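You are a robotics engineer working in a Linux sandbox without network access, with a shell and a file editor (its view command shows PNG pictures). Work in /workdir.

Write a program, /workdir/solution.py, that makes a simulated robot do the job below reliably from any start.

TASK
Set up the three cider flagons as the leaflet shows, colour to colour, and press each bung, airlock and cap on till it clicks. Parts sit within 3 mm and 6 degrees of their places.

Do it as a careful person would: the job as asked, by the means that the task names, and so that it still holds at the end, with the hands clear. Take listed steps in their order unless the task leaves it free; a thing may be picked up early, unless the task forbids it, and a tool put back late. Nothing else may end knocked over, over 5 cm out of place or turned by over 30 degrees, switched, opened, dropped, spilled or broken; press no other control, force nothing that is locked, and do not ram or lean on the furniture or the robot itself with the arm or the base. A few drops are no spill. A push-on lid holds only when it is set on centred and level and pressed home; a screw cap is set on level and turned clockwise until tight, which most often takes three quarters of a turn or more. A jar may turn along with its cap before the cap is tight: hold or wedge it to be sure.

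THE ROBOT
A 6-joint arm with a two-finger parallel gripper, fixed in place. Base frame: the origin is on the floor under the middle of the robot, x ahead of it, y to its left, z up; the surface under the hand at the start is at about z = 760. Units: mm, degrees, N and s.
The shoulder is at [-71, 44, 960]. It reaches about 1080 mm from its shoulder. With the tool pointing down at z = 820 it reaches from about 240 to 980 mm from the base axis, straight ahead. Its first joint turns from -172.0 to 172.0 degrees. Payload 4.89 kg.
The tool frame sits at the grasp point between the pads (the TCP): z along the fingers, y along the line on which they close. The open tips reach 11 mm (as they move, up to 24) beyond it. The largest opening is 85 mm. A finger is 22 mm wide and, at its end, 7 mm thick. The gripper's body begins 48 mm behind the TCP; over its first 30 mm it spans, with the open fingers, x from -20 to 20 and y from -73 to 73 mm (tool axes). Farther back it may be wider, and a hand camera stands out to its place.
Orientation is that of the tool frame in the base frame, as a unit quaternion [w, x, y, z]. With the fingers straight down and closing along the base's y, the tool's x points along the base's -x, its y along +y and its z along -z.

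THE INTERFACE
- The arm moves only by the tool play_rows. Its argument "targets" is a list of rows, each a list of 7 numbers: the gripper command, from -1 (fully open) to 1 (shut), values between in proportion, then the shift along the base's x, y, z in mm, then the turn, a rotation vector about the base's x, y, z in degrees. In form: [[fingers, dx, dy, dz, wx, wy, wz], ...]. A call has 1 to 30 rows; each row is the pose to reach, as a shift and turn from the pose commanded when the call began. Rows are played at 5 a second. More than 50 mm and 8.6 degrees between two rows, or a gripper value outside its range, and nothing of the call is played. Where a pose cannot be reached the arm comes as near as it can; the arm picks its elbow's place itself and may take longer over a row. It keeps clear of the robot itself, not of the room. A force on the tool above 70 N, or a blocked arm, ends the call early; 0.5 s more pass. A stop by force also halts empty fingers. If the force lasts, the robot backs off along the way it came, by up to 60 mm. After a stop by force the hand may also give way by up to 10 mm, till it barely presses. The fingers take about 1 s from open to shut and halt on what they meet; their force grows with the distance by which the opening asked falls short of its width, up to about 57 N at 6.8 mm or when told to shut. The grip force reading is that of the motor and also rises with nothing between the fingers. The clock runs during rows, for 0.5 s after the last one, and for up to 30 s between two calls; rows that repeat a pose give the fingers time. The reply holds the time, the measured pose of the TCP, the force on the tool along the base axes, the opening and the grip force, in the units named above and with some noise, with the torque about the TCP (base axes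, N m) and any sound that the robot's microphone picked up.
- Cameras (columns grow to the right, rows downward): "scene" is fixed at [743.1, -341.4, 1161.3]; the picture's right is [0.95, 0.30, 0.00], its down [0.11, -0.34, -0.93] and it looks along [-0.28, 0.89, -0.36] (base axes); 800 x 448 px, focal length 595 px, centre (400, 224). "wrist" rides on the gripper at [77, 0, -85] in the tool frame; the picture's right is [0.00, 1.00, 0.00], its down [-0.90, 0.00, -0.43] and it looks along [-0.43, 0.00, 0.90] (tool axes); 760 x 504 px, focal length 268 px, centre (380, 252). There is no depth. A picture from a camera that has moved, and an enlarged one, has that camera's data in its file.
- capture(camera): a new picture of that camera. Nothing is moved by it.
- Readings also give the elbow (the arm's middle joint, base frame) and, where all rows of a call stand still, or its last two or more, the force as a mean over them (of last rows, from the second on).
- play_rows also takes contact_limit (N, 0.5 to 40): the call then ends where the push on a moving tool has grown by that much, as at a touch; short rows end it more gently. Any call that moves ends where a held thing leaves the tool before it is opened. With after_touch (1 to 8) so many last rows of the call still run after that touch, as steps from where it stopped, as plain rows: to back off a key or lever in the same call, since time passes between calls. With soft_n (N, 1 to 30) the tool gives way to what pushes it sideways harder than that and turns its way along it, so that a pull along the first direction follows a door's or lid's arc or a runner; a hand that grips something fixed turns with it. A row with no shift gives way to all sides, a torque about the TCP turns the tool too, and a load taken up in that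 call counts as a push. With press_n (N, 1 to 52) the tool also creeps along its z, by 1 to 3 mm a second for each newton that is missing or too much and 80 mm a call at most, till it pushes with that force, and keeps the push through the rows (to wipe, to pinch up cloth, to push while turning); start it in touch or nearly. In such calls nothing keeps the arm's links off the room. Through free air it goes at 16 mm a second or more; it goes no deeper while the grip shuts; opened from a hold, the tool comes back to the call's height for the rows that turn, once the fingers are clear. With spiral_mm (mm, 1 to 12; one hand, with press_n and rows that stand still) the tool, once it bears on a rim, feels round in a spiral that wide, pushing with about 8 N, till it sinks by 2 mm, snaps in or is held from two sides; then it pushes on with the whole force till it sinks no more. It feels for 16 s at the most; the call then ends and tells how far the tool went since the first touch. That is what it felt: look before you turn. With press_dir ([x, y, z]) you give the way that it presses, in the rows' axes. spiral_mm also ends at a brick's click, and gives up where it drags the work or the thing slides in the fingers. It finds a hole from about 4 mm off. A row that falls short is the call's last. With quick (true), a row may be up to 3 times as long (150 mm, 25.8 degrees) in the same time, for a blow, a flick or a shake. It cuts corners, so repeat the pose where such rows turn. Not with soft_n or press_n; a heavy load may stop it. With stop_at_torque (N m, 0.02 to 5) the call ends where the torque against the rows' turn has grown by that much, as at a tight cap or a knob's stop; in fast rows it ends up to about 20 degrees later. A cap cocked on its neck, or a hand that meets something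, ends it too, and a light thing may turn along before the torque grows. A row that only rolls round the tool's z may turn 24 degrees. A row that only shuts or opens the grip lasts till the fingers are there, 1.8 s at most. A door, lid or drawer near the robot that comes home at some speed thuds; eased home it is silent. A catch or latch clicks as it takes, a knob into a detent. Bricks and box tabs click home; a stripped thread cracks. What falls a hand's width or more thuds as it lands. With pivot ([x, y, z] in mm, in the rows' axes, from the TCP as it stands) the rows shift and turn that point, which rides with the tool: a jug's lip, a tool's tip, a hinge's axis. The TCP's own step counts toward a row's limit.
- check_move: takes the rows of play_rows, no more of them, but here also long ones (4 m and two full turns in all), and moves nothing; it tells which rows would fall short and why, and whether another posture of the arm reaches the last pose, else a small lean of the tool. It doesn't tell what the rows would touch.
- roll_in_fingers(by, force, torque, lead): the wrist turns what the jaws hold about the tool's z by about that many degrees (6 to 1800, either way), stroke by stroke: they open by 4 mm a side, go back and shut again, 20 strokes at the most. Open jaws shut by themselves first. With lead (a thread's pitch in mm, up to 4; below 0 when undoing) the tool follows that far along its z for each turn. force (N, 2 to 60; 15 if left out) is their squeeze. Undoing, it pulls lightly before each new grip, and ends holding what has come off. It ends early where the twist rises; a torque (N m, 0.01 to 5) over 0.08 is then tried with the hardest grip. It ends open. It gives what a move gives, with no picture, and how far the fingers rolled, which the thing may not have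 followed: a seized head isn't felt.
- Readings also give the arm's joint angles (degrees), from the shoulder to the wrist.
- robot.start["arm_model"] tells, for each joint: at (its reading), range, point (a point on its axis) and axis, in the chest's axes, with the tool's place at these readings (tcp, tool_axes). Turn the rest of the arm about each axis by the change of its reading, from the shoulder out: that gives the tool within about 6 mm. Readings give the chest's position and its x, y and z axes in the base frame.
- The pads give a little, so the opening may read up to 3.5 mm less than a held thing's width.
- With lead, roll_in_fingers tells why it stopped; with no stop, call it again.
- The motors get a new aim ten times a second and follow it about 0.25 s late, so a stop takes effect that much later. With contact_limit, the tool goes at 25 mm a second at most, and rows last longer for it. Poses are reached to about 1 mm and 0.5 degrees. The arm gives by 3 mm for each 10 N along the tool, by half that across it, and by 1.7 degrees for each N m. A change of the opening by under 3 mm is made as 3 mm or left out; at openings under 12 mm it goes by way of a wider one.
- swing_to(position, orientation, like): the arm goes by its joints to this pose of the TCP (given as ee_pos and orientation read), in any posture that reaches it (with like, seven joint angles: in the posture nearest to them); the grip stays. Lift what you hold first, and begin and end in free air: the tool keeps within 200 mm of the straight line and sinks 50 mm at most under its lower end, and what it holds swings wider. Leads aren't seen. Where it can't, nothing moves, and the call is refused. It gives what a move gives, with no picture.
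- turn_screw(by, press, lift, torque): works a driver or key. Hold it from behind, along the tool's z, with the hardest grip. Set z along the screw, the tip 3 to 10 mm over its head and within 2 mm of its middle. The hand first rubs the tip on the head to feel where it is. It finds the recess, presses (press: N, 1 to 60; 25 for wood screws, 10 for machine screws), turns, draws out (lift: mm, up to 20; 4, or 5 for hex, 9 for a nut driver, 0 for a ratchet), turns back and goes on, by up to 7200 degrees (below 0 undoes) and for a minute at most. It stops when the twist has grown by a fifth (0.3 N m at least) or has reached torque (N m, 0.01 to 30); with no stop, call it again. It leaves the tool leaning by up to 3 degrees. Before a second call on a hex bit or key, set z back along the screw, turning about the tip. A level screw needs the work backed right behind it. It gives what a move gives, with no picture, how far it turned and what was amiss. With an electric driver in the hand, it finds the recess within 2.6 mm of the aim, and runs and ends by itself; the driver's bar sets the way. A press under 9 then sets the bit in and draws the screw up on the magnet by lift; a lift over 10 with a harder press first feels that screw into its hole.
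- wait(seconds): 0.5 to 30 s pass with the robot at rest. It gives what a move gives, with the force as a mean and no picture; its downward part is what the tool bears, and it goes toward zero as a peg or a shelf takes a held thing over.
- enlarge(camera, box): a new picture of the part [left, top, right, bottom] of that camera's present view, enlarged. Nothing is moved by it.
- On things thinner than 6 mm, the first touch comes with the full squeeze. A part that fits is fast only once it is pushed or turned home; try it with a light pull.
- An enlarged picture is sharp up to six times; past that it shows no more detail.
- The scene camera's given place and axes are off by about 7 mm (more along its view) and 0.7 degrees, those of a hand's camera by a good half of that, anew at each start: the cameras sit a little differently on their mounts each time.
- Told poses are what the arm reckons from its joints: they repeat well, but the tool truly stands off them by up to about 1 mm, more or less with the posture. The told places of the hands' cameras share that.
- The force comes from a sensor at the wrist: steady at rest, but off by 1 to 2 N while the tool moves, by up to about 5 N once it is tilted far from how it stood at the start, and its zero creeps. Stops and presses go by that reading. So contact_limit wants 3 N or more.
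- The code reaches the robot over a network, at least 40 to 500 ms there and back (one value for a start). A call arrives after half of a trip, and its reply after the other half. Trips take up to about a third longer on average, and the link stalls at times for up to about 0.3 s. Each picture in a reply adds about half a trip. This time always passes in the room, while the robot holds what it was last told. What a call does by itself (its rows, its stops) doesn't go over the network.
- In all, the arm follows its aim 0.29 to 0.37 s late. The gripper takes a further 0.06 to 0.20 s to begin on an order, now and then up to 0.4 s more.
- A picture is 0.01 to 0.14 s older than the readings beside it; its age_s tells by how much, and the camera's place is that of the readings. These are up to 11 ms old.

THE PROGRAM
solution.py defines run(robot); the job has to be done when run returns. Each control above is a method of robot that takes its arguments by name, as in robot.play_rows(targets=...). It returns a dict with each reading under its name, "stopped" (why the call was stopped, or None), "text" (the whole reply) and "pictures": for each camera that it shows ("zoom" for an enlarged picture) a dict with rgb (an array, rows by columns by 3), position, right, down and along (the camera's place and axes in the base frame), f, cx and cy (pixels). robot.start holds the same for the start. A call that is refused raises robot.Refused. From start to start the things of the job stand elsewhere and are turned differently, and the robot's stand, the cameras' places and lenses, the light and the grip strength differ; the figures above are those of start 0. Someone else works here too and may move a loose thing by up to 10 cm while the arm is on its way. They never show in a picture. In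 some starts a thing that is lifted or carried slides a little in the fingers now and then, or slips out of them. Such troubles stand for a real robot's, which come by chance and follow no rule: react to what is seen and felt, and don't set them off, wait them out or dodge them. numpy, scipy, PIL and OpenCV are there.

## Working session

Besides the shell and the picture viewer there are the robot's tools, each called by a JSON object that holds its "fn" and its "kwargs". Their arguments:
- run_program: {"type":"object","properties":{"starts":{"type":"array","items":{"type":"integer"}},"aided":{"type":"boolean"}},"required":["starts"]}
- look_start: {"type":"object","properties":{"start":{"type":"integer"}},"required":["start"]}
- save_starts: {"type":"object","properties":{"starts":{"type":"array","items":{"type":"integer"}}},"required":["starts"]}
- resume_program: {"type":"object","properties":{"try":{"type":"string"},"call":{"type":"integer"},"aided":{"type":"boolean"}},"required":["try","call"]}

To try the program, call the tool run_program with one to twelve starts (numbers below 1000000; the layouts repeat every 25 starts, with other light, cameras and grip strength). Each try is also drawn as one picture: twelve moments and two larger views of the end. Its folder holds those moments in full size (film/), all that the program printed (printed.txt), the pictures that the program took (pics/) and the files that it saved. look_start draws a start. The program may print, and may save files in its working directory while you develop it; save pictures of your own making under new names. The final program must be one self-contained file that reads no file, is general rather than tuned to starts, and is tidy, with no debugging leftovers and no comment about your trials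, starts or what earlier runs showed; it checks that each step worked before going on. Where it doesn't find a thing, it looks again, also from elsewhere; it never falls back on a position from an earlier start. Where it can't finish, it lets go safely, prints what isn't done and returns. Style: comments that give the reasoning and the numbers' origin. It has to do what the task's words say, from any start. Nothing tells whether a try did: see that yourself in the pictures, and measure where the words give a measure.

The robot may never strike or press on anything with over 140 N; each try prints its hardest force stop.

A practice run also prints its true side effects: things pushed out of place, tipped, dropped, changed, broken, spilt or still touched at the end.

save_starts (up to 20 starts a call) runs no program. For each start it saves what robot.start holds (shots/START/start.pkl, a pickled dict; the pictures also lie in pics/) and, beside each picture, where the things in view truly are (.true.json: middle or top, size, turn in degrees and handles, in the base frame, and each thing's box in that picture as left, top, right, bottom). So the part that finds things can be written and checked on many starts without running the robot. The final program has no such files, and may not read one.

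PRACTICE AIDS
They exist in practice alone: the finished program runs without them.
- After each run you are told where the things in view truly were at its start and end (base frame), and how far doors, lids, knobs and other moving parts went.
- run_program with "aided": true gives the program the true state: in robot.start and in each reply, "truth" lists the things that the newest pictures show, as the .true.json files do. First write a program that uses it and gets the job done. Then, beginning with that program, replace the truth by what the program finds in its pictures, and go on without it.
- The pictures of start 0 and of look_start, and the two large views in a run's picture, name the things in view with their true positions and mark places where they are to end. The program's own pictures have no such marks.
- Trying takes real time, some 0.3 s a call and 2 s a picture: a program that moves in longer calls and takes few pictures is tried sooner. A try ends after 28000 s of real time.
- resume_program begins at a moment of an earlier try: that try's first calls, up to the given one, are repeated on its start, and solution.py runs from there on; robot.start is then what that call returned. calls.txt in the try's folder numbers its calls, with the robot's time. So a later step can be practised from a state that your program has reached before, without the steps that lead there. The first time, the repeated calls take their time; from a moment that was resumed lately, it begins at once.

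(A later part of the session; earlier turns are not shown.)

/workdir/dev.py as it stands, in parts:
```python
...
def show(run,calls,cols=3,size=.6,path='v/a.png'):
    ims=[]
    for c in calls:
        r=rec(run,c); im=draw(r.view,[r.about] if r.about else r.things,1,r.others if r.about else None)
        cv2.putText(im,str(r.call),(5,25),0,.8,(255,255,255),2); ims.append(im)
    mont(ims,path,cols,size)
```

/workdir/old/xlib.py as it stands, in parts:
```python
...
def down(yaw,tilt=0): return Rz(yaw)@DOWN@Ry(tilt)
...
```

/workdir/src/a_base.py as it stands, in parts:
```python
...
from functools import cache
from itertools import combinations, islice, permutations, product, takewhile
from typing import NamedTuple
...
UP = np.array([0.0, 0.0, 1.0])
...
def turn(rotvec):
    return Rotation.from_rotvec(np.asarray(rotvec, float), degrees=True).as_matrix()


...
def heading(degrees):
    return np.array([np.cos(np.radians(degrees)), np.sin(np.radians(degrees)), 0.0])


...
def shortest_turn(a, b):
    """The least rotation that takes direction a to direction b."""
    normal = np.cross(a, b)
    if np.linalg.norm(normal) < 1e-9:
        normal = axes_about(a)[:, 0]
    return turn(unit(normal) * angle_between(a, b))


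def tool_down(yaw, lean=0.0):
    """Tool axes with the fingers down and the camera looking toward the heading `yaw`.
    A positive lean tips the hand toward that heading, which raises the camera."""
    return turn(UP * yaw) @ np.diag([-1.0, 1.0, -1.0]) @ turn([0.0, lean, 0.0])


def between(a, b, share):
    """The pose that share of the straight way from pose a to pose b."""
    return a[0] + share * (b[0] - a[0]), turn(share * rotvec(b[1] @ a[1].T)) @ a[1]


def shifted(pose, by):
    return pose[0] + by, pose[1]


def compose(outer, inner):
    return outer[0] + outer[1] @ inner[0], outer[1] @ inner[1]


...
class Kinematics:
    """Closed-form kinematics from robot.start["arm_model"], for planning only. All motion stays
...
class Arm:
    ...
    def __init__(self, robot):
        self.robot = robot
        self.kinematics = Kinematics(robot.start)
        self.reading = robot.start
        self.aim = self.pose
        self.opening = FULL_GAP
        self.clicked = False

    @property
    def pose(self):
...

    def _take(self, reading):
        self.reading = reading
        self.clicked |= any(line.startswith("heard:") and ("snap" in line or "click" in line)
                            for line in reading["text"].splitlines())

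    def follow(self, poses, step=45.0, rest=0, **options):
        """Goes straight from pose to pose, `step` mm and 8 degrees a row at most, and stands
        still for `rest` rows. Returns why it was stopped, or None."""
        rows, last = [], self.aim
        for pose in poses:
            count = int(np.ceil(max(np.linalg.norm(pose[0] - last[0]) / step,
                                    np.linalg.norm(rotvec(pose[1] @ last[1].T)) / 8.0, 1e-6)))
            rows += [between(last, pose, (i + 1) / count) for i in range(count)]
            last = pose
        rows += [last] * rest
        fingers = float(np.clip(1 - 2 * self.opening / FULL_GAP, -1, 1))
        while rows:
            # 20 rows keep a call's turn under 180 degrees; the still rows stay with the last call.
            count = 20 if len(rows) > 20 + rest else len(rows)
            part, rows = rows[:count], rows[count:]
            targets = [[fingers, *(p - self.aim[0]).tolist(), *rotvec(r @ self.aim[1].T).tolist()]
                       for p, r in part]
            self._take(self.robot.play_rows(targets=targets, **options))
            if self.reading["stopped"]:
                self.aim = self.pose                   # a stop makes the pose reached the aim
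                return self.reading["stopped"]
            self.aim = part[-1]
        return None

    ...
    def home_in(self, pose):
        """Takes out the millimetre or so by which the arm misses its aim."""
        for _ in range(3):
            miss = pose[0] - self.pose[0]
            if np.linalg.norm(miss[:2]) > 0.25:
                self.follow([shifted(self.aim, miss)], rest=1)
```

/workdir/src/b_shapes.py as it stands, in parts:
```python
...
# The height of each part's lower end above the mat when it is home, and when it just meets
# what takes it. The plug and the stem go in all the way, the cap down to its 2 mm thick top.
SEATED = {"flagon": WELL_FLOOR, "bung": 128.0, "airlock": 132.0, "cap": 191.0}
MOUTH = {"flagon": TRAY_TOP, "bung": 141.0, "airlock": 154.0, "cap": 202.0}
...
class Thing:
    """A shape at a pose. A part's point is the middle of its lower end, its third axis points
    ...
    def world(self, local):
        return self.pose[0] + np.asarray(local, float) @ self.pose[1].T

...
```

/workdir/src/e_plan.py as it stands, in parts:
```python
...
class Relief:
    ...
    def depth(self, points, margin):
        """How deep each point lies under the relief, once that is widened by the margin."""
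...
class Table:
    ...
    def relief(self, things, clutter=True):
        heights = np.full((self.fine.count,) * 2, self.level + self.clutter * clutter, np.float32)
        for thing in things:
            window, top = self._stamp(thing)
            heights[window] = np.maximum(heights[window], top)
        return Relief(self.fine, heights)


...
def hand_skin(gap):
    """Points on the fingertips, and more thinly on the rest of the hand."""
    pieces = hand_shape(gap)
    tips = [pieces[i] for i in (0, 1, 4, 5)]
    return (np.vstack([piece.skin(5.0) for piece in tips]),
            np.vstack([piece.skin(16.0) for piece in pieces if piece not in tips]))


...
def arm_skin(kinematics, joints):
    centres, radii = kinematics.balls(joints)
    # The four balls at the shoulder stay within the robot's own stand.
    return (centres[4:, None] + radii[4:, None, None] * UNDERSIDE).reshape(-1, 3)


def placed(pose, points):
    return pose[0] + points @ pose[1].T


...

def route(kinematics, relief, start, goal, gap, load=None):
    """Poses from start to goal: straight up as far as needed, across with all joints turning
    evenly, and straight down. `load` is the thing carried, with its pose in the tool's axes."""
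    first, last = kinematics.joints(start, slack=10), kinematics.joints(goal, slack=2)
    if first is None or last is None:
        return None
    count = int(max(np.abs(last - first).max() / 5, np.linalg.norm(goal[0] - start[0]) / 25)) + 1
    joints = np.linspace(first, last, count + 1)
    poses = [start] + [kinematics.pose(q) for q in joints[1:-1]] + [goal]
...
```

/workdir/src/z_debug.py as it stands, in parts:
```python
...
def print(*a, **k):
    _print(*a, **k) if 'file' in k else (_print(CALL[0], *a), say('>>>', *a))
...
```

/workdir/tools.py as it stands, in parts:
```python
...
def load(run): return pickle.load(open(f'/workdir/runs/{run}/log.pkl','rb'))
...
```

```bash
cd /workdir && cat src/d_find.py
```

```text
# ------------------------------------------------------------------------------------------
# Finding things
# ------------------------------------------------------------------------------------------

TABLE_GUESS = 745.0      # a little under the "about 760" of the description; measured once seen


class Plan:
    """A square grid over the table, on which the views are laid as if seen from above."""

    def __init__(self, middle, half, cell):
        self.cell, self.count = cell, 2 * int(half / cell) + 1
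        self.corner = np.array(middle[:2]) - cell * (self.count // 2)

    def place(self, rows, columns, z):
        x, y = self.corner[0] + self.cell * columns, self.corner[1] + self.cell * rows
        return np.stack([x, y, np.broadcast_to(z, np.shape(x))], axis=-1)

    def points(self, z):
        return self.place(*np.indices((self.count, self.count)), z)

    def cells(self, points):
        """(column, row) of each point, unrounded."""
        return (points[..., :2] - self.corner) / self.cell

    def paint(self, views, paint, z, without=()):
        """The paint's mean share at the level z, over the views in which each cell is seen."""
        points, share, seen = self.points(z), 0.0, 0.3
        for view in views:
            pixels, depth = view.project(points)
            clear = view.sample(view.map("clear") * ~silhouettes(view, without), pixels) * (depth > 0)
            share, seen = share + clear * view.sample(paint, pixels), seen + clear
        return np.float32(share / seen)

    def best_place(self, patches, yaws):
        """Where a pattern of patches (map, weight, x range, y range) fits best: score, x, y, yaw."""
        middle, best = self.count // 2, (-np.inf,)
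        for yaw in yaws:
            spin = cv2.getRotationMatrix2D((middle, middle), float(yaw), 1.0)
            score = 0.0
            for image, weight, xs, ys in patches:
                box = [max(1, round((high - low) / self.cell)) for low, high in (xs, ys)]
                shift = [[0, 0, np.mean(xs) / self.cell], [0, 0, np.mean(ys) / self.cell]]
                score = score + weight * cv2.blur(cv2.warpAffine(image, spin - shift, image.shape), box)
            row, column = np.unravel_index(np.argmax(score), score.shape)
            if score[row, column] > best[0]:
                column_row = cv2.invertAffineTransform(spin) @ [column, row, 1]
                best = (score[row, column], *(self.corner + self.cell * column_row), yaw)
        return best


def silhouettes(view, things, rim=2):
    """The pixels that the things cover, with a rim of so many more."""
    mask = np.zeros(view.rgb.shape[:2], np.uint8)
    for thing in things:
        for piece in thing.pieces:
            pixels, depth = view.project(thing.world(piece.points))
            if depth.max() > 20:
                corners = np.int32(np.clip(pixels[depth > 20], -3e4, 3e4))
                cv2.fillConvexPoly(mask, cv2.convexHull(corners), 1)
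    return cv2.dilate(mask, np.ones((2 * rim + 1, 2 * rim + 1), np.uint8)) > 0


def frame_of(x0, x1, y0, y1, gap, width):
    """Four strips that frame a rectangle."""
    near, far = gap, gap + width
    return [((x0, x1), (y0 - far, y0 - near)), ((x0, x1), (y1 + near, y1 + far)),
            ((x0 - far, x0 - near), (y0, y1)), ((x1 + near, x1 + far), (y0, y1))]


def mat_outline(mask):
    """The convex outline of the largest patch of a mask, filled: the mat and all that is on it."""
    count, patches, stats, _ = cv2.connectedComponentsWithStats(
        cv2.morphologyEx(np.uint8(mask), cv2.MORPH_OPEN, np.ones((3, 3), np.uint8)))
    if count < 2:
        raise Trouble("the green work mat is not in view")
    largest = patches == 1 + np.argmax(stats[1:, cv2.CC_STAT_AREA])
    filled = np.zeros(mask.shape, np.uint8)
    return cv2.fillConvexPoly(filled, cv2.convexHull(cv2.findNonZero(np.uint8(largest))), 1) > 0


def places_to_search(view):
    """From the scene picture: the spot with most coloured things, then spots all over the mat."""
    mat = mat_outline(view.map("mat") > 0.5)
    coloured = mat & (np.max([view.map(colour) for colour in COLOURS], axis=0) > 0.8)
    places = []
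    for mask in (coloured, mat):
        points = view.on_level(np.argwhere(mask)[:, ::-1], TABLE_GUESS + 15)
        points = points[np.hypot(points[:, 0], points[:, 1]) < 1200]         # the arm's reach
        if mask is coloured and len(points):
            places.append(np.median(points, axis=0))
        for point in points[::97] if mask is mat else ():
            if all(np.linalg.norm(point - place) > 300 for place in places):
                places.append(point)
    return places


def find_tray(views, near):
    """A wooden slab with three coloured labels along one edge. Returns it and them, or None."""
    plan, found = Plan(near, 600, 5), []
    for level in TABLE_GUESS + np.array([0, -30, 30]):
        wood = plan.paint(views, "wood", level + 15)
        coloured = sum(plan.paint(views, colour, level + 6) for colour in COLOURS)
        patches = [(wood, 1.0, (-160, 160), (-55, 55))]
        patches += [(wood, -0.25, *strip) for strip in frame_of(-165, 165, -80, 58, 8, 15)]
        patches += [(coloured, 0.4, (x - 30, x + 30), (-78, -62)) for x in WELL_PITCH * np.arange(-1, 2)]
        found.append((*plan.best_place(patches, range(0, 360, 3)), level))
    score, x, y, yaw, level = max(found)
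    if score < 1.1:                                    # a bare board scores 1 at the most
        return None
    tray, labels = Thing("tray", None, (np.array([x, y, level]), turn(UP * yaw))), []
    for x in WELL_PITCH * np.arange(-1, 2):
        spots = tray.world([(x + dx, -70 + dy, 6) for dx in range(-30, 31, 6) for dy in (-6, 0, 6)])
        shares = [sum(view.sample(c, view.project(spots)[0]).mean() for view in views) for c in COLOURS]
        labels.append((shares, (tray.world([x, -70, 6]), tray.pose[1])))
    order = max(permutations(range(3)), key=lambda o: sum(l[0][i] for l, i in zip(labels, o)))
    return [tray] + [Thing("label", COLOURS[i], pose) for (_, pose), i in zip(labels, order)]


def find_stand(views, tray, others):
    """The small wooden stand for the airlocks, which is only in the way."""
    level = tray.pose[0][2]
    plan = Plan(tray.pose[0], 420, 4)
    wood = plan.paint(views, "wood", level + 8, without=[tray, *others])
    patches = [(wood, 1.0, (-20, 20), (-78, 78))]
    patches += [(wood, -0.4, *strip) for strip in frame_of(-22, 22, -80, 80, 8, 12)]
    score, x, y, yaw = plan.best_place(patches, range(0, 180, 3))
    return Thing("stand", None, (np.array([x, y, level]), turn(UP * yaw))) if score > 0.4 else None


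def find_leaflet(views, tray):
    """The white board that faces the tray from behind, by its foot line on the mat."""
    level = tray.pose[0][2]
    plan = Plan(tray.pose[0], 480, 5)
    white, mat = plan.paint(views, "white", level + 3), plan.paint(views, "mat", level + 3)
    far = np.float32(np.linalg.norm(plan.points(level) - tray.pose[0], axis=2) / 1000)
    patches = [(white, 1.0, (-205, 205), (0, 20)), (mat, 0.6, (-205, 205), (-20, 0)),
               (mat, -1.0, (-205, 205), (5, 60)), (far, -1.0, (0, 5), (0, 5)),
               (white, -0.3, (-230, -210), (0, 20)), (white, -0.3, (210, 230), (0, 20))]
    score, x, y, yaw = plan.best_place(patches, heading_of(tray.pose[1][:, 0]) + np.arange(-45, 46, 2))
    return Thing("leaflet", None, (np.array([x, y, level]), turn(UP * yaw))) if score > 0.4 else None


# The height along each part of the middle of its colour.
COLOUR_MIDDLE = {"flagon": 95.0, "bung": 16.0, "airlock": 26.0, "cap": 6.5}


def resting_ways(kind):
    """The ways in which a part can rest: (axis, height of its colour's middle, handicap).
    The unusual ways have a handicap, so that they win only where they clearly fit better."""
    middle, airlock = COLOUR_MIDDLE[kind], kind == "airlock"
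    ways = [(UP, middle, 0.0)]
    if kind == "flagon":
        return ways
    if kind != "cap":                                  # a cap's outline is the same either way up
        ways.append((-UP, LENGTH[kind] - middle, 0.03 if airlock else 0.08))
    step = 20 if airlock else 45
    return ways + [(heading(a), RADIUS[kind], 0.0 if airlock else 0.1) for a in range(0, 360, step)]


def support(thing, views, others, shifts=np.zeros((1, 3))):
    """How well the views bear the thing out, from 0 to 1, for each shift: its paints should be
    there just inside its outline and gone just outside."""
    agreed, count = np.zeros(len(shifts)), 8.0
    for view in views:
        moves = view.project(thing.middle + shifts)[0] - view.project(thing.middle)[0]
        for paint, _, pixels, normals, scale in outline(view, thing, others, count=24):
            spots = pixels + moves[:, None]
            rim, inside, outside = (
                view.sample(paint, spots + side * normals * np.maximum(mm / scale, least)[:, None])
                for side, mm, least in ((-1, 1.0, 0.6), (-1, fade_of(thing), 1.5), (1, 2.0, 1.5)))
            agreed += np.sum(np.maximum(rim, inside) * (1 - outside), axis=1)
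            count += len(pixels)
    return agreed / count


def settle(part, ground, tilt, height):
    """A part that stands upright and on the ground, within that tilt and height, does so exactly.
    That leaves a fit only its place to find. Airlocks rest in too many ways for this."""
    spot = part.world(UP * COLOUR_MIDDLE[part.kind]) * [1, 1, 0]
    spot[2] = ground.depth(spot, 0)
    part.freedom = LOOSE
    upright = angle_between(part.axis, UP) < tilt and abs(spot[2] - part.pose[0][2]) < height
    if upright and part.kind != "airlock":
        part.pose = spot, shortest_turn(part.axis, UP) @ part.pose[1]
        part.freedom = STANDING * [1, 1, 1, 1, 1, 0]
    return part


def find_parts(colour, kinds, views, table, others):
    """The parts of those kinds in one colour, as far as they are seen: {kind: thing}.
    Every spot where the views agree on the colour is tried with every kind in every way."""
    large, plan, level = "flagon" in kinds, table.coarse, table.level
    ground = table.relief([thing for thing in others if thing.kind in ("tray", "stand")], clutter=False)
    known = [thing for thing in others if thing.kind == "leaflet" or thing.colour == colour]
    share = np.max([plan.paint(views, colour, level + z, without=known)
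                    for z in ((95,) if large else (14, 26, 40))], axis=0)
    share = cv2.GaussianBlur(share, (0, 0), (20 if large else 6) / plan.cell) * table.on_mat
    peaks = np.argwhere((share > 0.1) & (share == ndimage.maximum_filter(share, 7)))
    peaks = sorted(peaks, key=lambda peak: -share[tuple(peak)])[:3 + 2 * len(kinds)]
    span = np.arange(-9, 10, 3) * (2 if large else 1)
    shifts = np.array([(x, y, z) for x in span for y in span for z in (0, 6, 13, 20)], float)

    def doubt(thing, shifts=np.zeros((1, 3))):
        """A part can neither float nor lie inside the wood; 4 mm are allowed for error."""
        corners = thing.world(np.vstack([piece.points[::3] for piece in thing.pieces]))
        sunk = ground.depth(corners + shifts[:, None], 0).max(axis=1)
        return np.clip(0.02 * (np.where(sunk < 0, -sunk, sunk / 3) - 4), 0, 0.2)

    choices = {}
    for kind in kinds:
        tried = []
        for peak in peaks:
            guesses = []
            for axis, height, handicap in resting_ways(kind):
                point = plan.place(*peak, level + height) - COLOUR_MIDDLE[kind] * axis
                thing = Thing(kind, colour, (point, axes_about(axis)))
                scores = support(thing, views, others, shifts) - doubt(thing, shifts) - handicap
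                guesses.append((scores.max(), handicap, shifted(thing.pose, shifts[scores.argmax()])))
            tried += sorted(guesses, key=lambda guess: -guess[0])[:2]
        choices[kind] = [(0.3, None)]                  # under this score a part counts as not seen
        for _, handicap, pose in sorted(tried, key=lambda guess: -guess[0])[:7]:
            thing = Thing(kind, colour, pose)
            thing.freedom = LOOSE * (1 if kind == "airlock" else np.array([1, 1, 1, 0.3, 0.3, 1]))
            fit([thing], views, others, reaches=(6, 4, 3, 2))
            score = support(thing, views, others)[0] - doubt(thing)[0] - handicap
            choices[kind].append((score, settle(thing, ground, 15, 9)))

    def worth(choice):
        spots = [thing.world(UP * COLOUR_MIDDLE[thing.kind]) for _, thing in choice if thing]
        apart = all(np.linalg.norm(a - b) > 20 for a, b in combinations(spots, 2))
        return sum(score for score, _ in choice) if apart else -np.inf

    best = max(product(*choices.values()), key=worth)
    return {thing.kind: thing for _, thing in best if thing}


def read_label(flagon, views, others):
    """Turns the flagon's first axis to its label, a paler patch 84 degrees wide from 32 to 61 mm
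    up. Where no view shows it, that is to the side least seen. Returns how surely, from 0 to 1,
    the patch and one of its ends were seen."""
    outward = np.array([heading(a) for a in range(360)])
    heights = np.array([27, 29, 34, 36, 40, 45, 50, 57, 59, 64, 66], float)
    skin = flagon.world(RADIUS["flagon"] * outward + heights[:, None, None] * UP)
    inside, rising = np.zeros(360), np.zeros(360)
    for view in views:
        pixels, depth = view.project(skin)
        toward = view.pose[0] - skin[5]
        facing = np.sum(toward * (outward @ flagon.pose[1].T), axis=1) / np.linalg.norm(toward, axis=1)
        # Views count fully where they are square enough and finer than 1 mm to a pixel.
        weight = ramp(facing, 0.2, 0.55) * np.minimum(view.f / np.maximum(depth[5], 1.0), 1.0)
        weight *= view.sample("clear", pixels).min(axis=0) * ~view.hidden(skin[0], others)
        # Paper and glaze differ most in blue, by 0.15 to 0.3 in its logarithm.
        blue = log_colour(view.sample(view.rgb, pixels))[..., 2]
        paler = np.minimum(blue[2:4].mean(axis=0) - blue[:2].mean(axis=0) + 0.03,
                           blue[7:9].mean(axis=0) - blue[9:].mean(axis=0) - 0.03)
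        inside += weight * np.clip(paler / 0.1 - 0.5, -0.5, 1.0)
        step = ndimage.correlate1d(blue[2:9], [-0.5, -0.5, 0, 0.5, 0.5], mode="wrap")
        rising += weight * np.clip(np.median(step, axis=0) / 0.1, -2.0, 2.0)
    ends = np.roll(rising, 42), -np.roll(rising, -42)
    score = ndimage.uniform_filter1d(inside, 85, mode="wrap") + 0.1 * sum(ends)
    best = int(np.argmax(ndimage.gaussian_filter1d(score, 1.0, mode="wrap")))
    flagon.pose = flagon.pose[0], flagon.pose[1] @ turn(UP * best)
    return min(1.0, 2 * score[best], max(ends[0][best], ends[1][best]) / 1.5)
```

```bash
cd /workdir && grep -rhoE "heard: [^']*" runs/*/*.txt | sed 's/ F .*//' | cut -c1-40 | sort | uniq -c | sort -rn | head -20; grep -n -i "heard\|thud" runs/015_start6/calls.txt | head -5; sed -n 40,46p runs/015_start6/calls.txt | cut -c1-250; grep -h "stopped in" runs/015*/trace.txt | sed 's/.*stopped in row [0-9]*//' | cut -c1-50 | sort | uniq -c
```

```text
     50 heard: snap
      2 heard: pop
      1 heard: thud
40 124.0 s play_rows
41 124.2 s enlarge
42 127.2 s play_rows
43 132.6 s play_rows
44 132.9 s capture
45 138.3 s play_rows
46 138.5 s capture
     84 : the force on the tool changed by as much 
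      1 : the force on the tool changed by as much  heard:
     25 : the force on the tool changed by as much a
      1 : the held thing left the tool; the command
      1 : the held thing left the tool; the commande
```

```bash
cd /workdir && python - <<'E'
import re,numpy as np,glob
# arm miss statistics at rest rows
for f in sorted(glob.glob('runs/015_start*/trace.txt')):
    L=open(f).read().splitlines()
    print(f,len(L))
    for l in L[100:125]:
        if '015_start16' in f: print(l[:130])
E
```

```text
runs/015_start0/trace.txt 514
runs/015_start16/trace.txt 538
150 t380.1 n17 d [111.8 -58.  -21.4] at [461.9 539.9 971.6] miss [-0.  -0.4 -0.1] F [0.8 0.5 0.3] T [-0.07, 0.1, 0.08] gap 51.6/0 
153 t386.7 n20 d [-88.2  91.1 -57.1] at [373.2 631.9 914.9] miss [-0.5  0.5  0.4] F [ 1.2 -0.7  0.1] T [0.13, 0.21, -0.12] gap 51.
154 t390.7 n15 d [-74.   54.2  -2.5] at [298.7 685.5 912.1] miss [-0.9 -0.1  0.1] F [ 0.5 -1.6  0.8] T [0.27, 0.1, -0.02] gap 51.6
156 t392.8 n3 d [0. 0. 0.] at [298.7 685.6 912. ] miss [-0.9  0.  -0. ] F [ 0.5 -1.5  0.6] T [0.31, 0.12, -0.02] gap 51.6/0  
157 t397.8 n20 d [ 86.7 -93.5  13.5] at [386.4 592.  925.5] miss [ 0.  -0.1 -0. ] F [ 0.2 -0.2  0.1] T [0.08, 0.05, -0.03] gap 51.
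158 t399.4 n3 d [0. 0. 0.] at [386.3 592.  925.5] miss [-0.1 -0.1 -0. ] F [ 0.2 -0.1  0.1] T [0.06, 0.05, -0.02] gap 51.6/0  
160 t401.2 n2 d [ 0.1  0.4 -0.1] at [386.3 592.  925.5] miss [-0.2 -0.5  0. ] F [ 0.4  0.  -0.1] T [0.04, 0.08, -0.02] gap 51.6/0 
161 t404.4 n11 d [  0.2   0.5 -40. ] at [386.  593.1 885.8] miss [-0.6  0.   0.3] F [0.1 0.  0.2] T [0.05, 0.05, -0.03] gap 51.6/0
162 t406.6 n3 d [0. 0. 0.] at [386.  593.1 885.8] miss [-0.6  0.   0.3] F [ 0.6 -0.1  0.6] T [0.2, 0.06, -0.04] gap 32.8/52  
163 t408.1 n3 d [ 0.  0. 12.] at [385.6 592.9 896.9] miss [-1.  -0.2 -0.6] F [ 0.2 -0.3 -6.9] T [0.06, 0.05, -0.02] gap 32.8/52  
164 t410.4 n7 d [ 0.  0. 63.] at [386.5 593.4 960.4] miss [-0.1  0.3 -0.1] F [ 0.2 -0.6 -6.4] T [0.15, 0.06, -0.02] gap 32.8/52  
166 t414.0 n10 d [-1.4  0.2  0.4] at [384.9 593.3 960.6] miss [-0.4  0.  -0.3] F [ 0.3 -0.1 -6.4] T [0.05, 0.11, -0.02] gap 32.8/5
168 t416.9 n7 d [  0.1  -0.3 -54.8] at [384.8 593.  905.9] miss [-0.6  0.  -0.1] F [ 0.4 -0.1 -6.7] T [0.06, 0.06, -0.02] gap 32.8
169 t418.2 n2 d [ 0.6 -0.   0.1] at [385.9 593.  905.9] miss [-0.1  0.  -0.3] F [ 0.  -0.4 -6.2] T [0.1, 0.03, -0.01] gap 32.8/52 
170 t419.6 n2 d [-0.5 -0.   0.1] at [385.1 593.3 905.7] miss [-0.4  0.4 -0.6] F [ 0.3 -0.1 -6.3] T [0.05, 0.04, -0.03] gap 32.8/52
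171 t420.9 n2 d [ 0.3 -0.3  0.3] at [386.1 593.1 906.5] miss [ 0.3  0.5 -0.1] F [ 0.5  0.1 -6.3] T [0.02, 0.09, -0.01] gap 32.8/52
172 t424.5 n15 d [  0.    0.  -28.5] at [385.1 593.3 885.8] miss [-0.7  0.7  7.7] F [ 0.2  0.2 -4.6] T [0.13, 0.03, 0.01] gap 32.8
173 t426.5 n3 d [0. 0. 0.] at [385.2 592.5 885.8] miss [ 0.1 -0.8  0. ] F [ 0.4 -0.2 -0.7] T [0.03, 0.11, -0.01] gap 52.4/0  
174 t428.4 n5 d [ 0.1 -1.4 40. ] at [385.2 591.1 926.1] miss [-0.  -0.8  0.3] F [ 0.1 -0.6 -0.1] T [0.1, 0.05, -0.03] gap 52.4/0  
175 t432.5 n14 d [  0.6 -30.   67.7] at [386.  561.2 993.5] miss [ 0.2 -0.7  0.1] F [0.2 0.4 1.2] T [-0.08, 0.03, 0.02] gap 52.4/0
178 t438.1 n18 d [-83.4  94.  -29.8] at [302.3 655.4 963.5] miss [-0.  -0.5 -0.1] F [-0.9 -0.8  1.9] T [0.19, 0.0, 0.05] gap 52.4/
181 t444.9 n20 d [  2.3  36.1 -34.3] at [304.7 691.4 929.7] miss [ 0.1 -0.6  0.4] F [ 0.2 -1.   0.6] T [0.21, 0.08, 0.02] gap 52.4
182 t448.2 n12 d [ -6.5  -5.  -17.3] at [298.5 686.6 912.2] miss [ 0.4 -0.5  0.2] F [ 0.7 -1.6  0.5] T [0.24, 0.11, -0.02] gap 52.
184 t453.4 n18 d [197.8  97.7  29.3] at [496.3 783.8 942.2] miss [ 0.4 -0.9  0.9] F [-1.3 -0.7  2.1] T [0.18, -0.01, 0.09] gap 52.
187 t459.3 n19 d [ 20.6 -75.8   0.5] at [516.1 708.2 942.4] miss [-0.4 -0.7  0.5] F [-1.8 -0.1  2.6] T [-0.1, -0.05, -0.08] gap 52
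runs/015_start3/trace.txt 263
runs/015_start6/trace.txt 633
```

```bash
cd /workdir && python - <<'E'
from dev import *
show('015_start6',[61,65,71,74],cols=2,size=.8)
E
sed -n '/^6[2-9] /p;/^70 /p' runs/015_start6/trace.txt | cut -c1-170; grep -l thud runs/*/*.txt
```

```text
62 t177.1 n3 d [0. 0. 0.] at [869.5 333.2 843.5] miss [ 0.3 -0.2 -0.2] F [1.6 1.  1.7] T [-0.25, 0.17, 0.13] gap 50.0/0  
63 t182.0 n20 d [-38.6 108.6 -30. ] at [830.7 442.4 814. ] miss [0.1 0.4 0.3] F [0.1 0.2 0.8] T [-0.02, 0.02, 0.0] gap 50.0/0  
64 t183.5 n3 d [ 0.   0.  -6.2] at [830.7 442.1 807.7] miss [0.1 0.1 0.2] F [-0.6  0.   0.7] T [0.03, -0.07, 0.0] gap 50.0/0  
66 t185.1 n2 d [0.5 0.2 0.3] at [830.8 442.1 808. ] miss [-0.3 -0.1  0.2] F [-0.2  0.5  0.7] T [-0.06, -0.03, -0.01] gap 50.0/0  
67 t188.1 n11 d [  0.3   0.  -40.2] at [831.1 442.2 767.6] miss [-0.3 -0.  -0. ] F [0.3 0.6 0.1] T [-0.12, 0.05, 0.0] gap 50.0/0 5.0 
68 t190.2 n3 d [0. 0. 0.] at [831.1 442.2 767.9] miss [-0.3 -0.   0.3] F [0.1 0.7 0.3] T [-0.13, 0.01, 0.0] gap 31.6/27  
69 t191.7 n3 d [ 0.  0. 12.] at [831.5 442.3 779.7] miss [0.1 0.1 0.1] F [0.2 0.  0.6] T [0.01, 0.04, -0.02] gap 31.6/27  
70 t193.9 n7 d [ 0.  0. 63.] at [831.4 442.2 842.4] miss [ 0.  -0.  -0.2] F [-0.3  0.2  0.2] T [-0.05, -0.04, -0.02] gap 32.0/30  
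runs/011_start3/printed.txt
```

View /workdir/v/a.png

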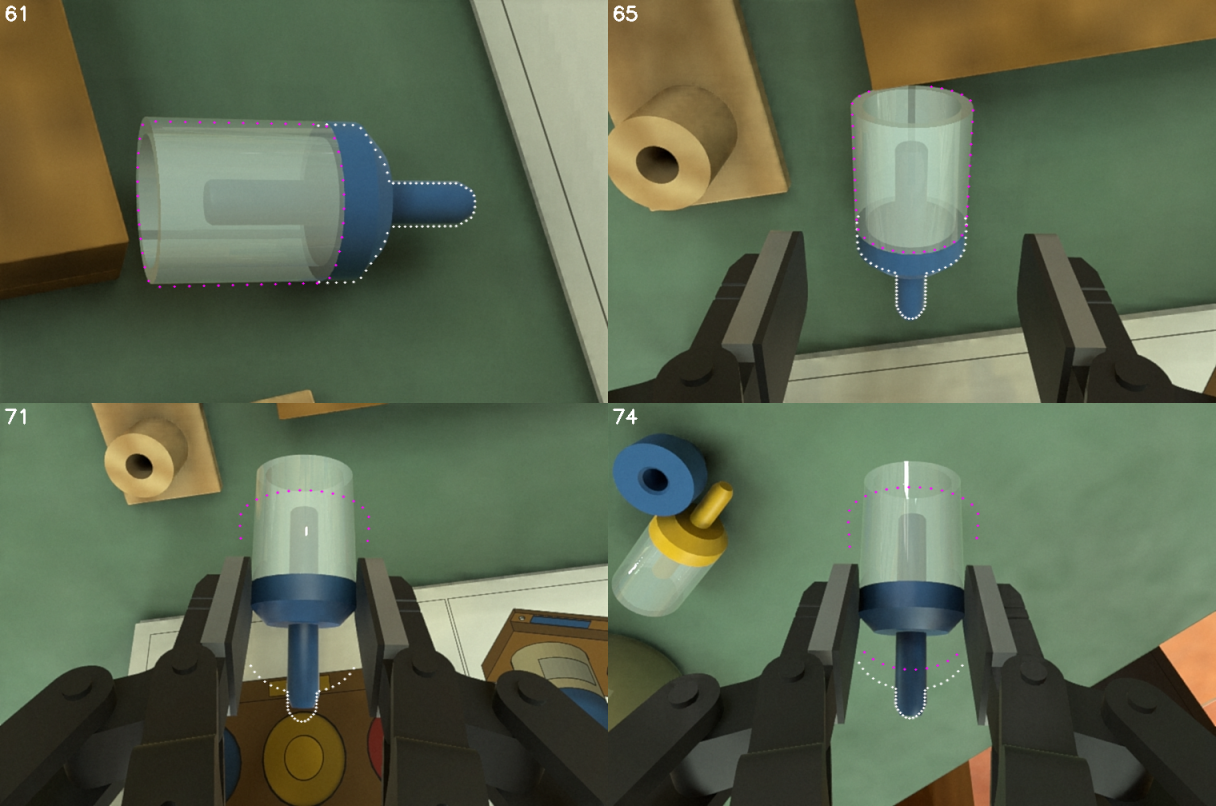

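```bash
cd /workdir && python - <<'E'
import json,glob,collections
c=collections.Counter()
for f in glob.glob('shots/*/pics/*.true.json')+glob.glob('shots/*/*.true.json'):
    d=json.load(open(f))
    ts=d if isinstance(d,list) else d.get('things',d)
    for t in ts: c[t['name']]+=1
print(c); print(f); print(json.dumps(ts[:3])[:900])
E
```

```text
Counter({'stoneware flagon': 150, 'bung': 150, 'airlock': 150, 'dust cap': 150, 'apple': 46, 'quince': 14, 'cheese mould': 12, 'tumbler': 8, 'cider flagons leaflet': 6, 'right balance pan': 6, 'airlock stand': 6, 'curd': 6})
shots/1/pics/000_scene.true.json
[{"name": "stoneware flagon", "centre": [613.0, 686.0, 807.0], "size": [84.0, 84.0, 135.0], "yaw": -80.0, "tilt": 0, "foot_top_z": [740.0, 875.0], "box": [272, 272, 325, 358]}, {"name": "stoneware flagon", "centre": [817.0, 671.0, 807.0], "size": [84.0, 84.0, 135.0], "yaw": -69.0, "tilt": 0, "foot_top_z": [740.0, 875.0], "box": [180, 248, 232, 328]}, {"name": "stoneware flagon", "centre": [432.0, 661.0, 807.0], "size": [84.0, 84.0, 135.0], "yaw": -129.0, "tilt": 0, "foot_top_z": [740.0, 875.0], "box": [377, 285, 428, 375]}]
```

```bash
cd /workdir && cp -r src old/src_ctx5
python - <<'E'
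import re
def sub(path, old, new):
    s=open(path).read(); assert s.count(old)==1, (path, old[:40], s.count(old)); open(path,'w').write(s.replace(old,new))
a='src/a_base.py'
sub(a,'''def compose(outer, inner):''','''def twisted(pose, centre, degrees):
    """The pose turned about the vertical through a point."""
    spin = turn(UP * degrees)
    return centre + spin @ (pose[0] - centre), spin @ pose[1]


def compose(outer, inner):''')
sub(a,'''        self.clicked = False

''','''        self.clicks = Counter()      # for each set of parts, how many of its fits are fast
        self.busy_with = None        # the set that sounds are put down to

''')
sub(a,'''    def _take(self, reading):
        self.reading = reading
        self.clicked |= any(line.startswith("heard:") and ("snap" in line or "click" in line)
                            for line in reading["text"].splitlines())
''','''    def listen(self, reply):
        """A fit snaps as it takes, and pops if it lets go again. Returns the reply."""
        for line in reply["text"].splitlines():
            if line.startswith("heard:"):
                self.clicks[self.busy_with] += line.count("snap") + line.count("click") - line.count("pop")
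        return reply
''')
sub(a,'''self._take(self.robot.play_rows(targets=targets, **options))''','''self.reading = self.listen(self.robot.play_rows(targets=targets, **options))''')
sub(a,'''        """Takes out the millimetre or so by which the arm misses its aim."""
        for _ in range(3):
            miss = pose[0] - self.pose[0]
            if np.linalg.norm(miss[:2]) > 0.25:
                self.follow([shifted(self.aim, miss)], rest=1)
''','''        """Takes out what the arm misses its aim by, beyond the half millimetre of its own friction."""
        miss = pose[0] - self.pose[0]
        if np.linalg.norm(miss[:2]) > 0.6:
            self.follow([shifted(self.aim, 0.7 * miss)], rest=1)
''')
b='src/b_shapes.py'
sub(b,'''the cap down to its 2 mm thick top.''','''the cap's skirt takes 8.5 mm of the cup.''')
sub(b,'"cap": 191.0}','"cap": 193.5}')
e='src/e_plan.py'
s=open(e).read()
i=s.index('def route('); j=s.index('# ------------------------------------------------------------------------------------------\n# Grasps')
s=s[:i]+'''def path_through(kinematics, relief, stations, gap, load, margins):
    """Poses through the stations: straight up as far as needed, across with all joints turning
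    evenly, and straight down. None where that is out of reach."""
    corners = [kinematics.joints(pose, slack=10) for pose in stations]
    if any(q is None for q in corners):
        return None
    joints = []
    for (start, goal), (first, last) in zip(pairwise(stations), pairwise(corners)):
        count = int(max(np.abs(last - first).max() / 5, np.linalg.norm(goal[0] - start[0]) / 25)) + 1
        joints += list(np.linspace(first, last, count + 1))
    poses = [stations[0]] + [kinematics.pose(q) for q in joints[1:-1]] + [stations[-1]]
    (tips, hand), (near, far) = hand_skin(gap), margins
    skins = [(tips, near), (hand, far)]
    if load:
        skins.append((load.world(np.vstack([piece.points for piece in load.pieces])), near))
    if load and load.kind == "flagon":                 # it is full: keep it upright all the way
        poses[1:-1] = [(point, shortest_turn(axes @ load.axis, UP) @ axes) for point, axes in poses[1:-1]]
    for _ in range(3):                                 # lifting moves the arm's links, so check again
        lack = np.array([max(relief.depth(arm_skin(kinematics, q), far).max(),
                             *(relief.depth(placed(pose, points), margin).max() for points, margin in skins))
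                         for pose, q in zip(poses, joints)]) + near
        heights = ndimage.maximum_filter1d([point[2] for point, _ in poses] + np.maximum(lack, 0), 3)
        # One rise and one descent, without bobbing in between.
        heights = np.minimum(np.maximum.accumulate(heights), np.maximum.accumulate(heights[::-1])[::-1])
        poses = [(np.array([*point[:2], z]), axes) for (point, axes), z in zip(poses, heights)]
        joints = [kinematics.joints(pose, slack=8) for pose in poses]
        if any(q is None for q in joints):
            return None
        if lack.max() < 1:
            break
    # The arm lags by two rows; standing that long at the corners keeps it from cutting them.
    return poses[:1] * 2 + poses + poses[-1:] * 2 + stations[-1:]


def route(kinematics, relief, start, goal, gap, load=None):
    """A clear way from start to goal, or None. `load` is the thing carried, with its pose in the
    tool's axes; it is taken round tall things rather than over them."""
    def rise(poses):
        return max(point[2] for point, _ in poses) - max(start[0][2], goal[0][2])

    def effort(poses):
        return sum(np.linalg.norm(b[0] - a[0]) for a, b in pairwise(poses)) + 3 * rise(poses)

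    first, last = kinematics.joints(start, slack=10), kinematics.joints(goal, slack=2)
    if first is None or last is None:
        return None
    for margins in ((18, 28), (10, 18), (5, 10)):      # for the fingertips, and for all behind them
        ways = [path_through(kinematics, relief, [start, goal], gap, load, margins)]
        if not ways[0] or (load and rise(ways[0]) > 60):
            for share, side, far in product((0.2, 0.5, 0.8), range(0, 360, 45), (130, 260)):
                bend = shifted(kinematics.pose(first + share * (last - first)), far * heading(side))
                ways.append(path_through(kinematics, relief, [start, bend, goal], gap, load, margins))
        if any(ways):
            return min(filter(None, ways), key=effort)
    return None


'''+s[j:]
open(e,'w').write(s)
sub(a,'from itertools import combinations, islice, permutations','from itertools import combinations, islice, pairwise, permutations')
E
```

```text
(no output)
```

```bash
cd /workdir && cat > t10.py <<'E'
from dev import *
F=pickle.load(open('found.pkl','rb'))
for i in range(25):
    st=pickle.load(open(f'shots/{i}/start.pkl','rb')); kin=Kinematics(st)
    tray=Thing(*F[i][1][0]); out=[]
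    for x in (-108,0,108):
        w=tray.world([x,0,0])
        qs=[kin.joints((np.array([*w[:2],z]),tool_down(0)),0) if kin.joints((np.array([*w[:2],z]),tool_down(0)),0) is not None else kin.joints((np.array([*w[:2],z]),tool_down(90)),0) for z in (885,1010)]
        out.append('r%4.0f '%np.linalg.norm((w-kin.base)[:2])+'/'.join('--' if q is None else '%3.0f'%q[2] for q in qs))
    print(i,kin.base,out)
E
python t10.py
```

```text
0 [ 60.    0.1 960. ] ['r 721  79/ 69', 'r 716  80/ 70', 'r 727  78/ 67']
1 [ 60.1  -0.1 960.1] ['r 808  57/ 45', 'r 740  75/ 64', 'r 682  87/ 77']
2 [ 60.3  -0.2 960.2] ['r 865  38/ 16', 'r 874  34/--', 'r 895  22/--']
3 [ 59.8   0.  960. ] ['r 821  54/ 40', 'r 817  55/ 42', 'r 827  52/ 38']
4 [ 60.    0.  959.9] ['r 766  69/ 57', 'r 768  68/ 57', 'r 785  64/ 52']
5 [ 60.    0.1 960.1] ['r 817  55/ 42', 'r 819  54/ 41', 'r 836  49/ 34']
6 [ 60.2  -0.1 960. ] ['r 766  68/ 57', 'r 769  68/ 57', 'r 786  64/ 52']
7 [ 60.1  -0.1 960. ] ['r 700  83/ 73', 'r 702  83/ 73', 'r 720  79/ 69']
8 [ 59.9   0.2 960.1] ['r 870  36/--', 'r 866  37/ 15', 'r 876  33/--']
9 [ 60.   -0.1 960.1] ['r 816  55/ 42', 'r 818  54/ 41', 'r 835  49/ 34']
10 [ 60.   -0.1 960.1] ['r 817  55/ 41', 'r 820  54/ 41', 'r 836  49/ 34']
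11 [ 59.9   0.1 960. ] ['r 771  67/ 56', 'r 738  75/ 65', 'r 719  79/ 69']
12 [ 60.    0.2 960.1] ['r 820  54/ 41', 'r 816  55/ 42', 'r 826  52/ 38']
13 [ 60.   0. 960.] ['r 871  35/--', 'r 867  37/ 14', 'r 876  33/--']
14 [ 60.   -0.1 960. ] ['r 679  88/ 78', 'r 633  96/ 86', 'r 603 102/ 92']
15 [ 60.1   0.  959.8] ['r 821  53/ 40', 'r 817  55/ 42', 'r 826  52/ 38']
16 [ 59.9   0.  960.1] ['r 734  76/ 66', 'r 676  88/ 78', 'r 631  97/ 87']
17 [ 60.    0.1 960. ] ['r 690  85/ 75', 'r 662  91/ 81', 'r 649  93/ 84']
18 [ 59.9  -0.1 960. ] ['r 771  67/ 56', 'r 767  68/ 57', 'r 777  66/ 54']
19 [ 60.1   0.1 959.9] ['r 778  65/ 54', 'r 767  68/ 57', 'r 771  67/ 56']
20 [ 60.   0. 960.] ['r 870  35/--', 'r 866  37/ 15', 'r 876  33/--']
21 [ 60.    0.  959.8] ['r 820  54/ 40', 'r 816  55/ 42', 'r 826  52/ 38']
22 [ 59.8   0.1 960.1] ['r 821  54/ 40', 'r 817  55/ 42', 'r 827  52/ 38']
23 [ 60.1   0.  960.1] ['r 754  72/ 61', 'r 748  73/ 62', 'r 758  71/ 60']
24 [ 60.   -0.2 960. ] ['r 817  55/ 42', 'r 819  54/ 41', 'r 835  49/ 34']
```

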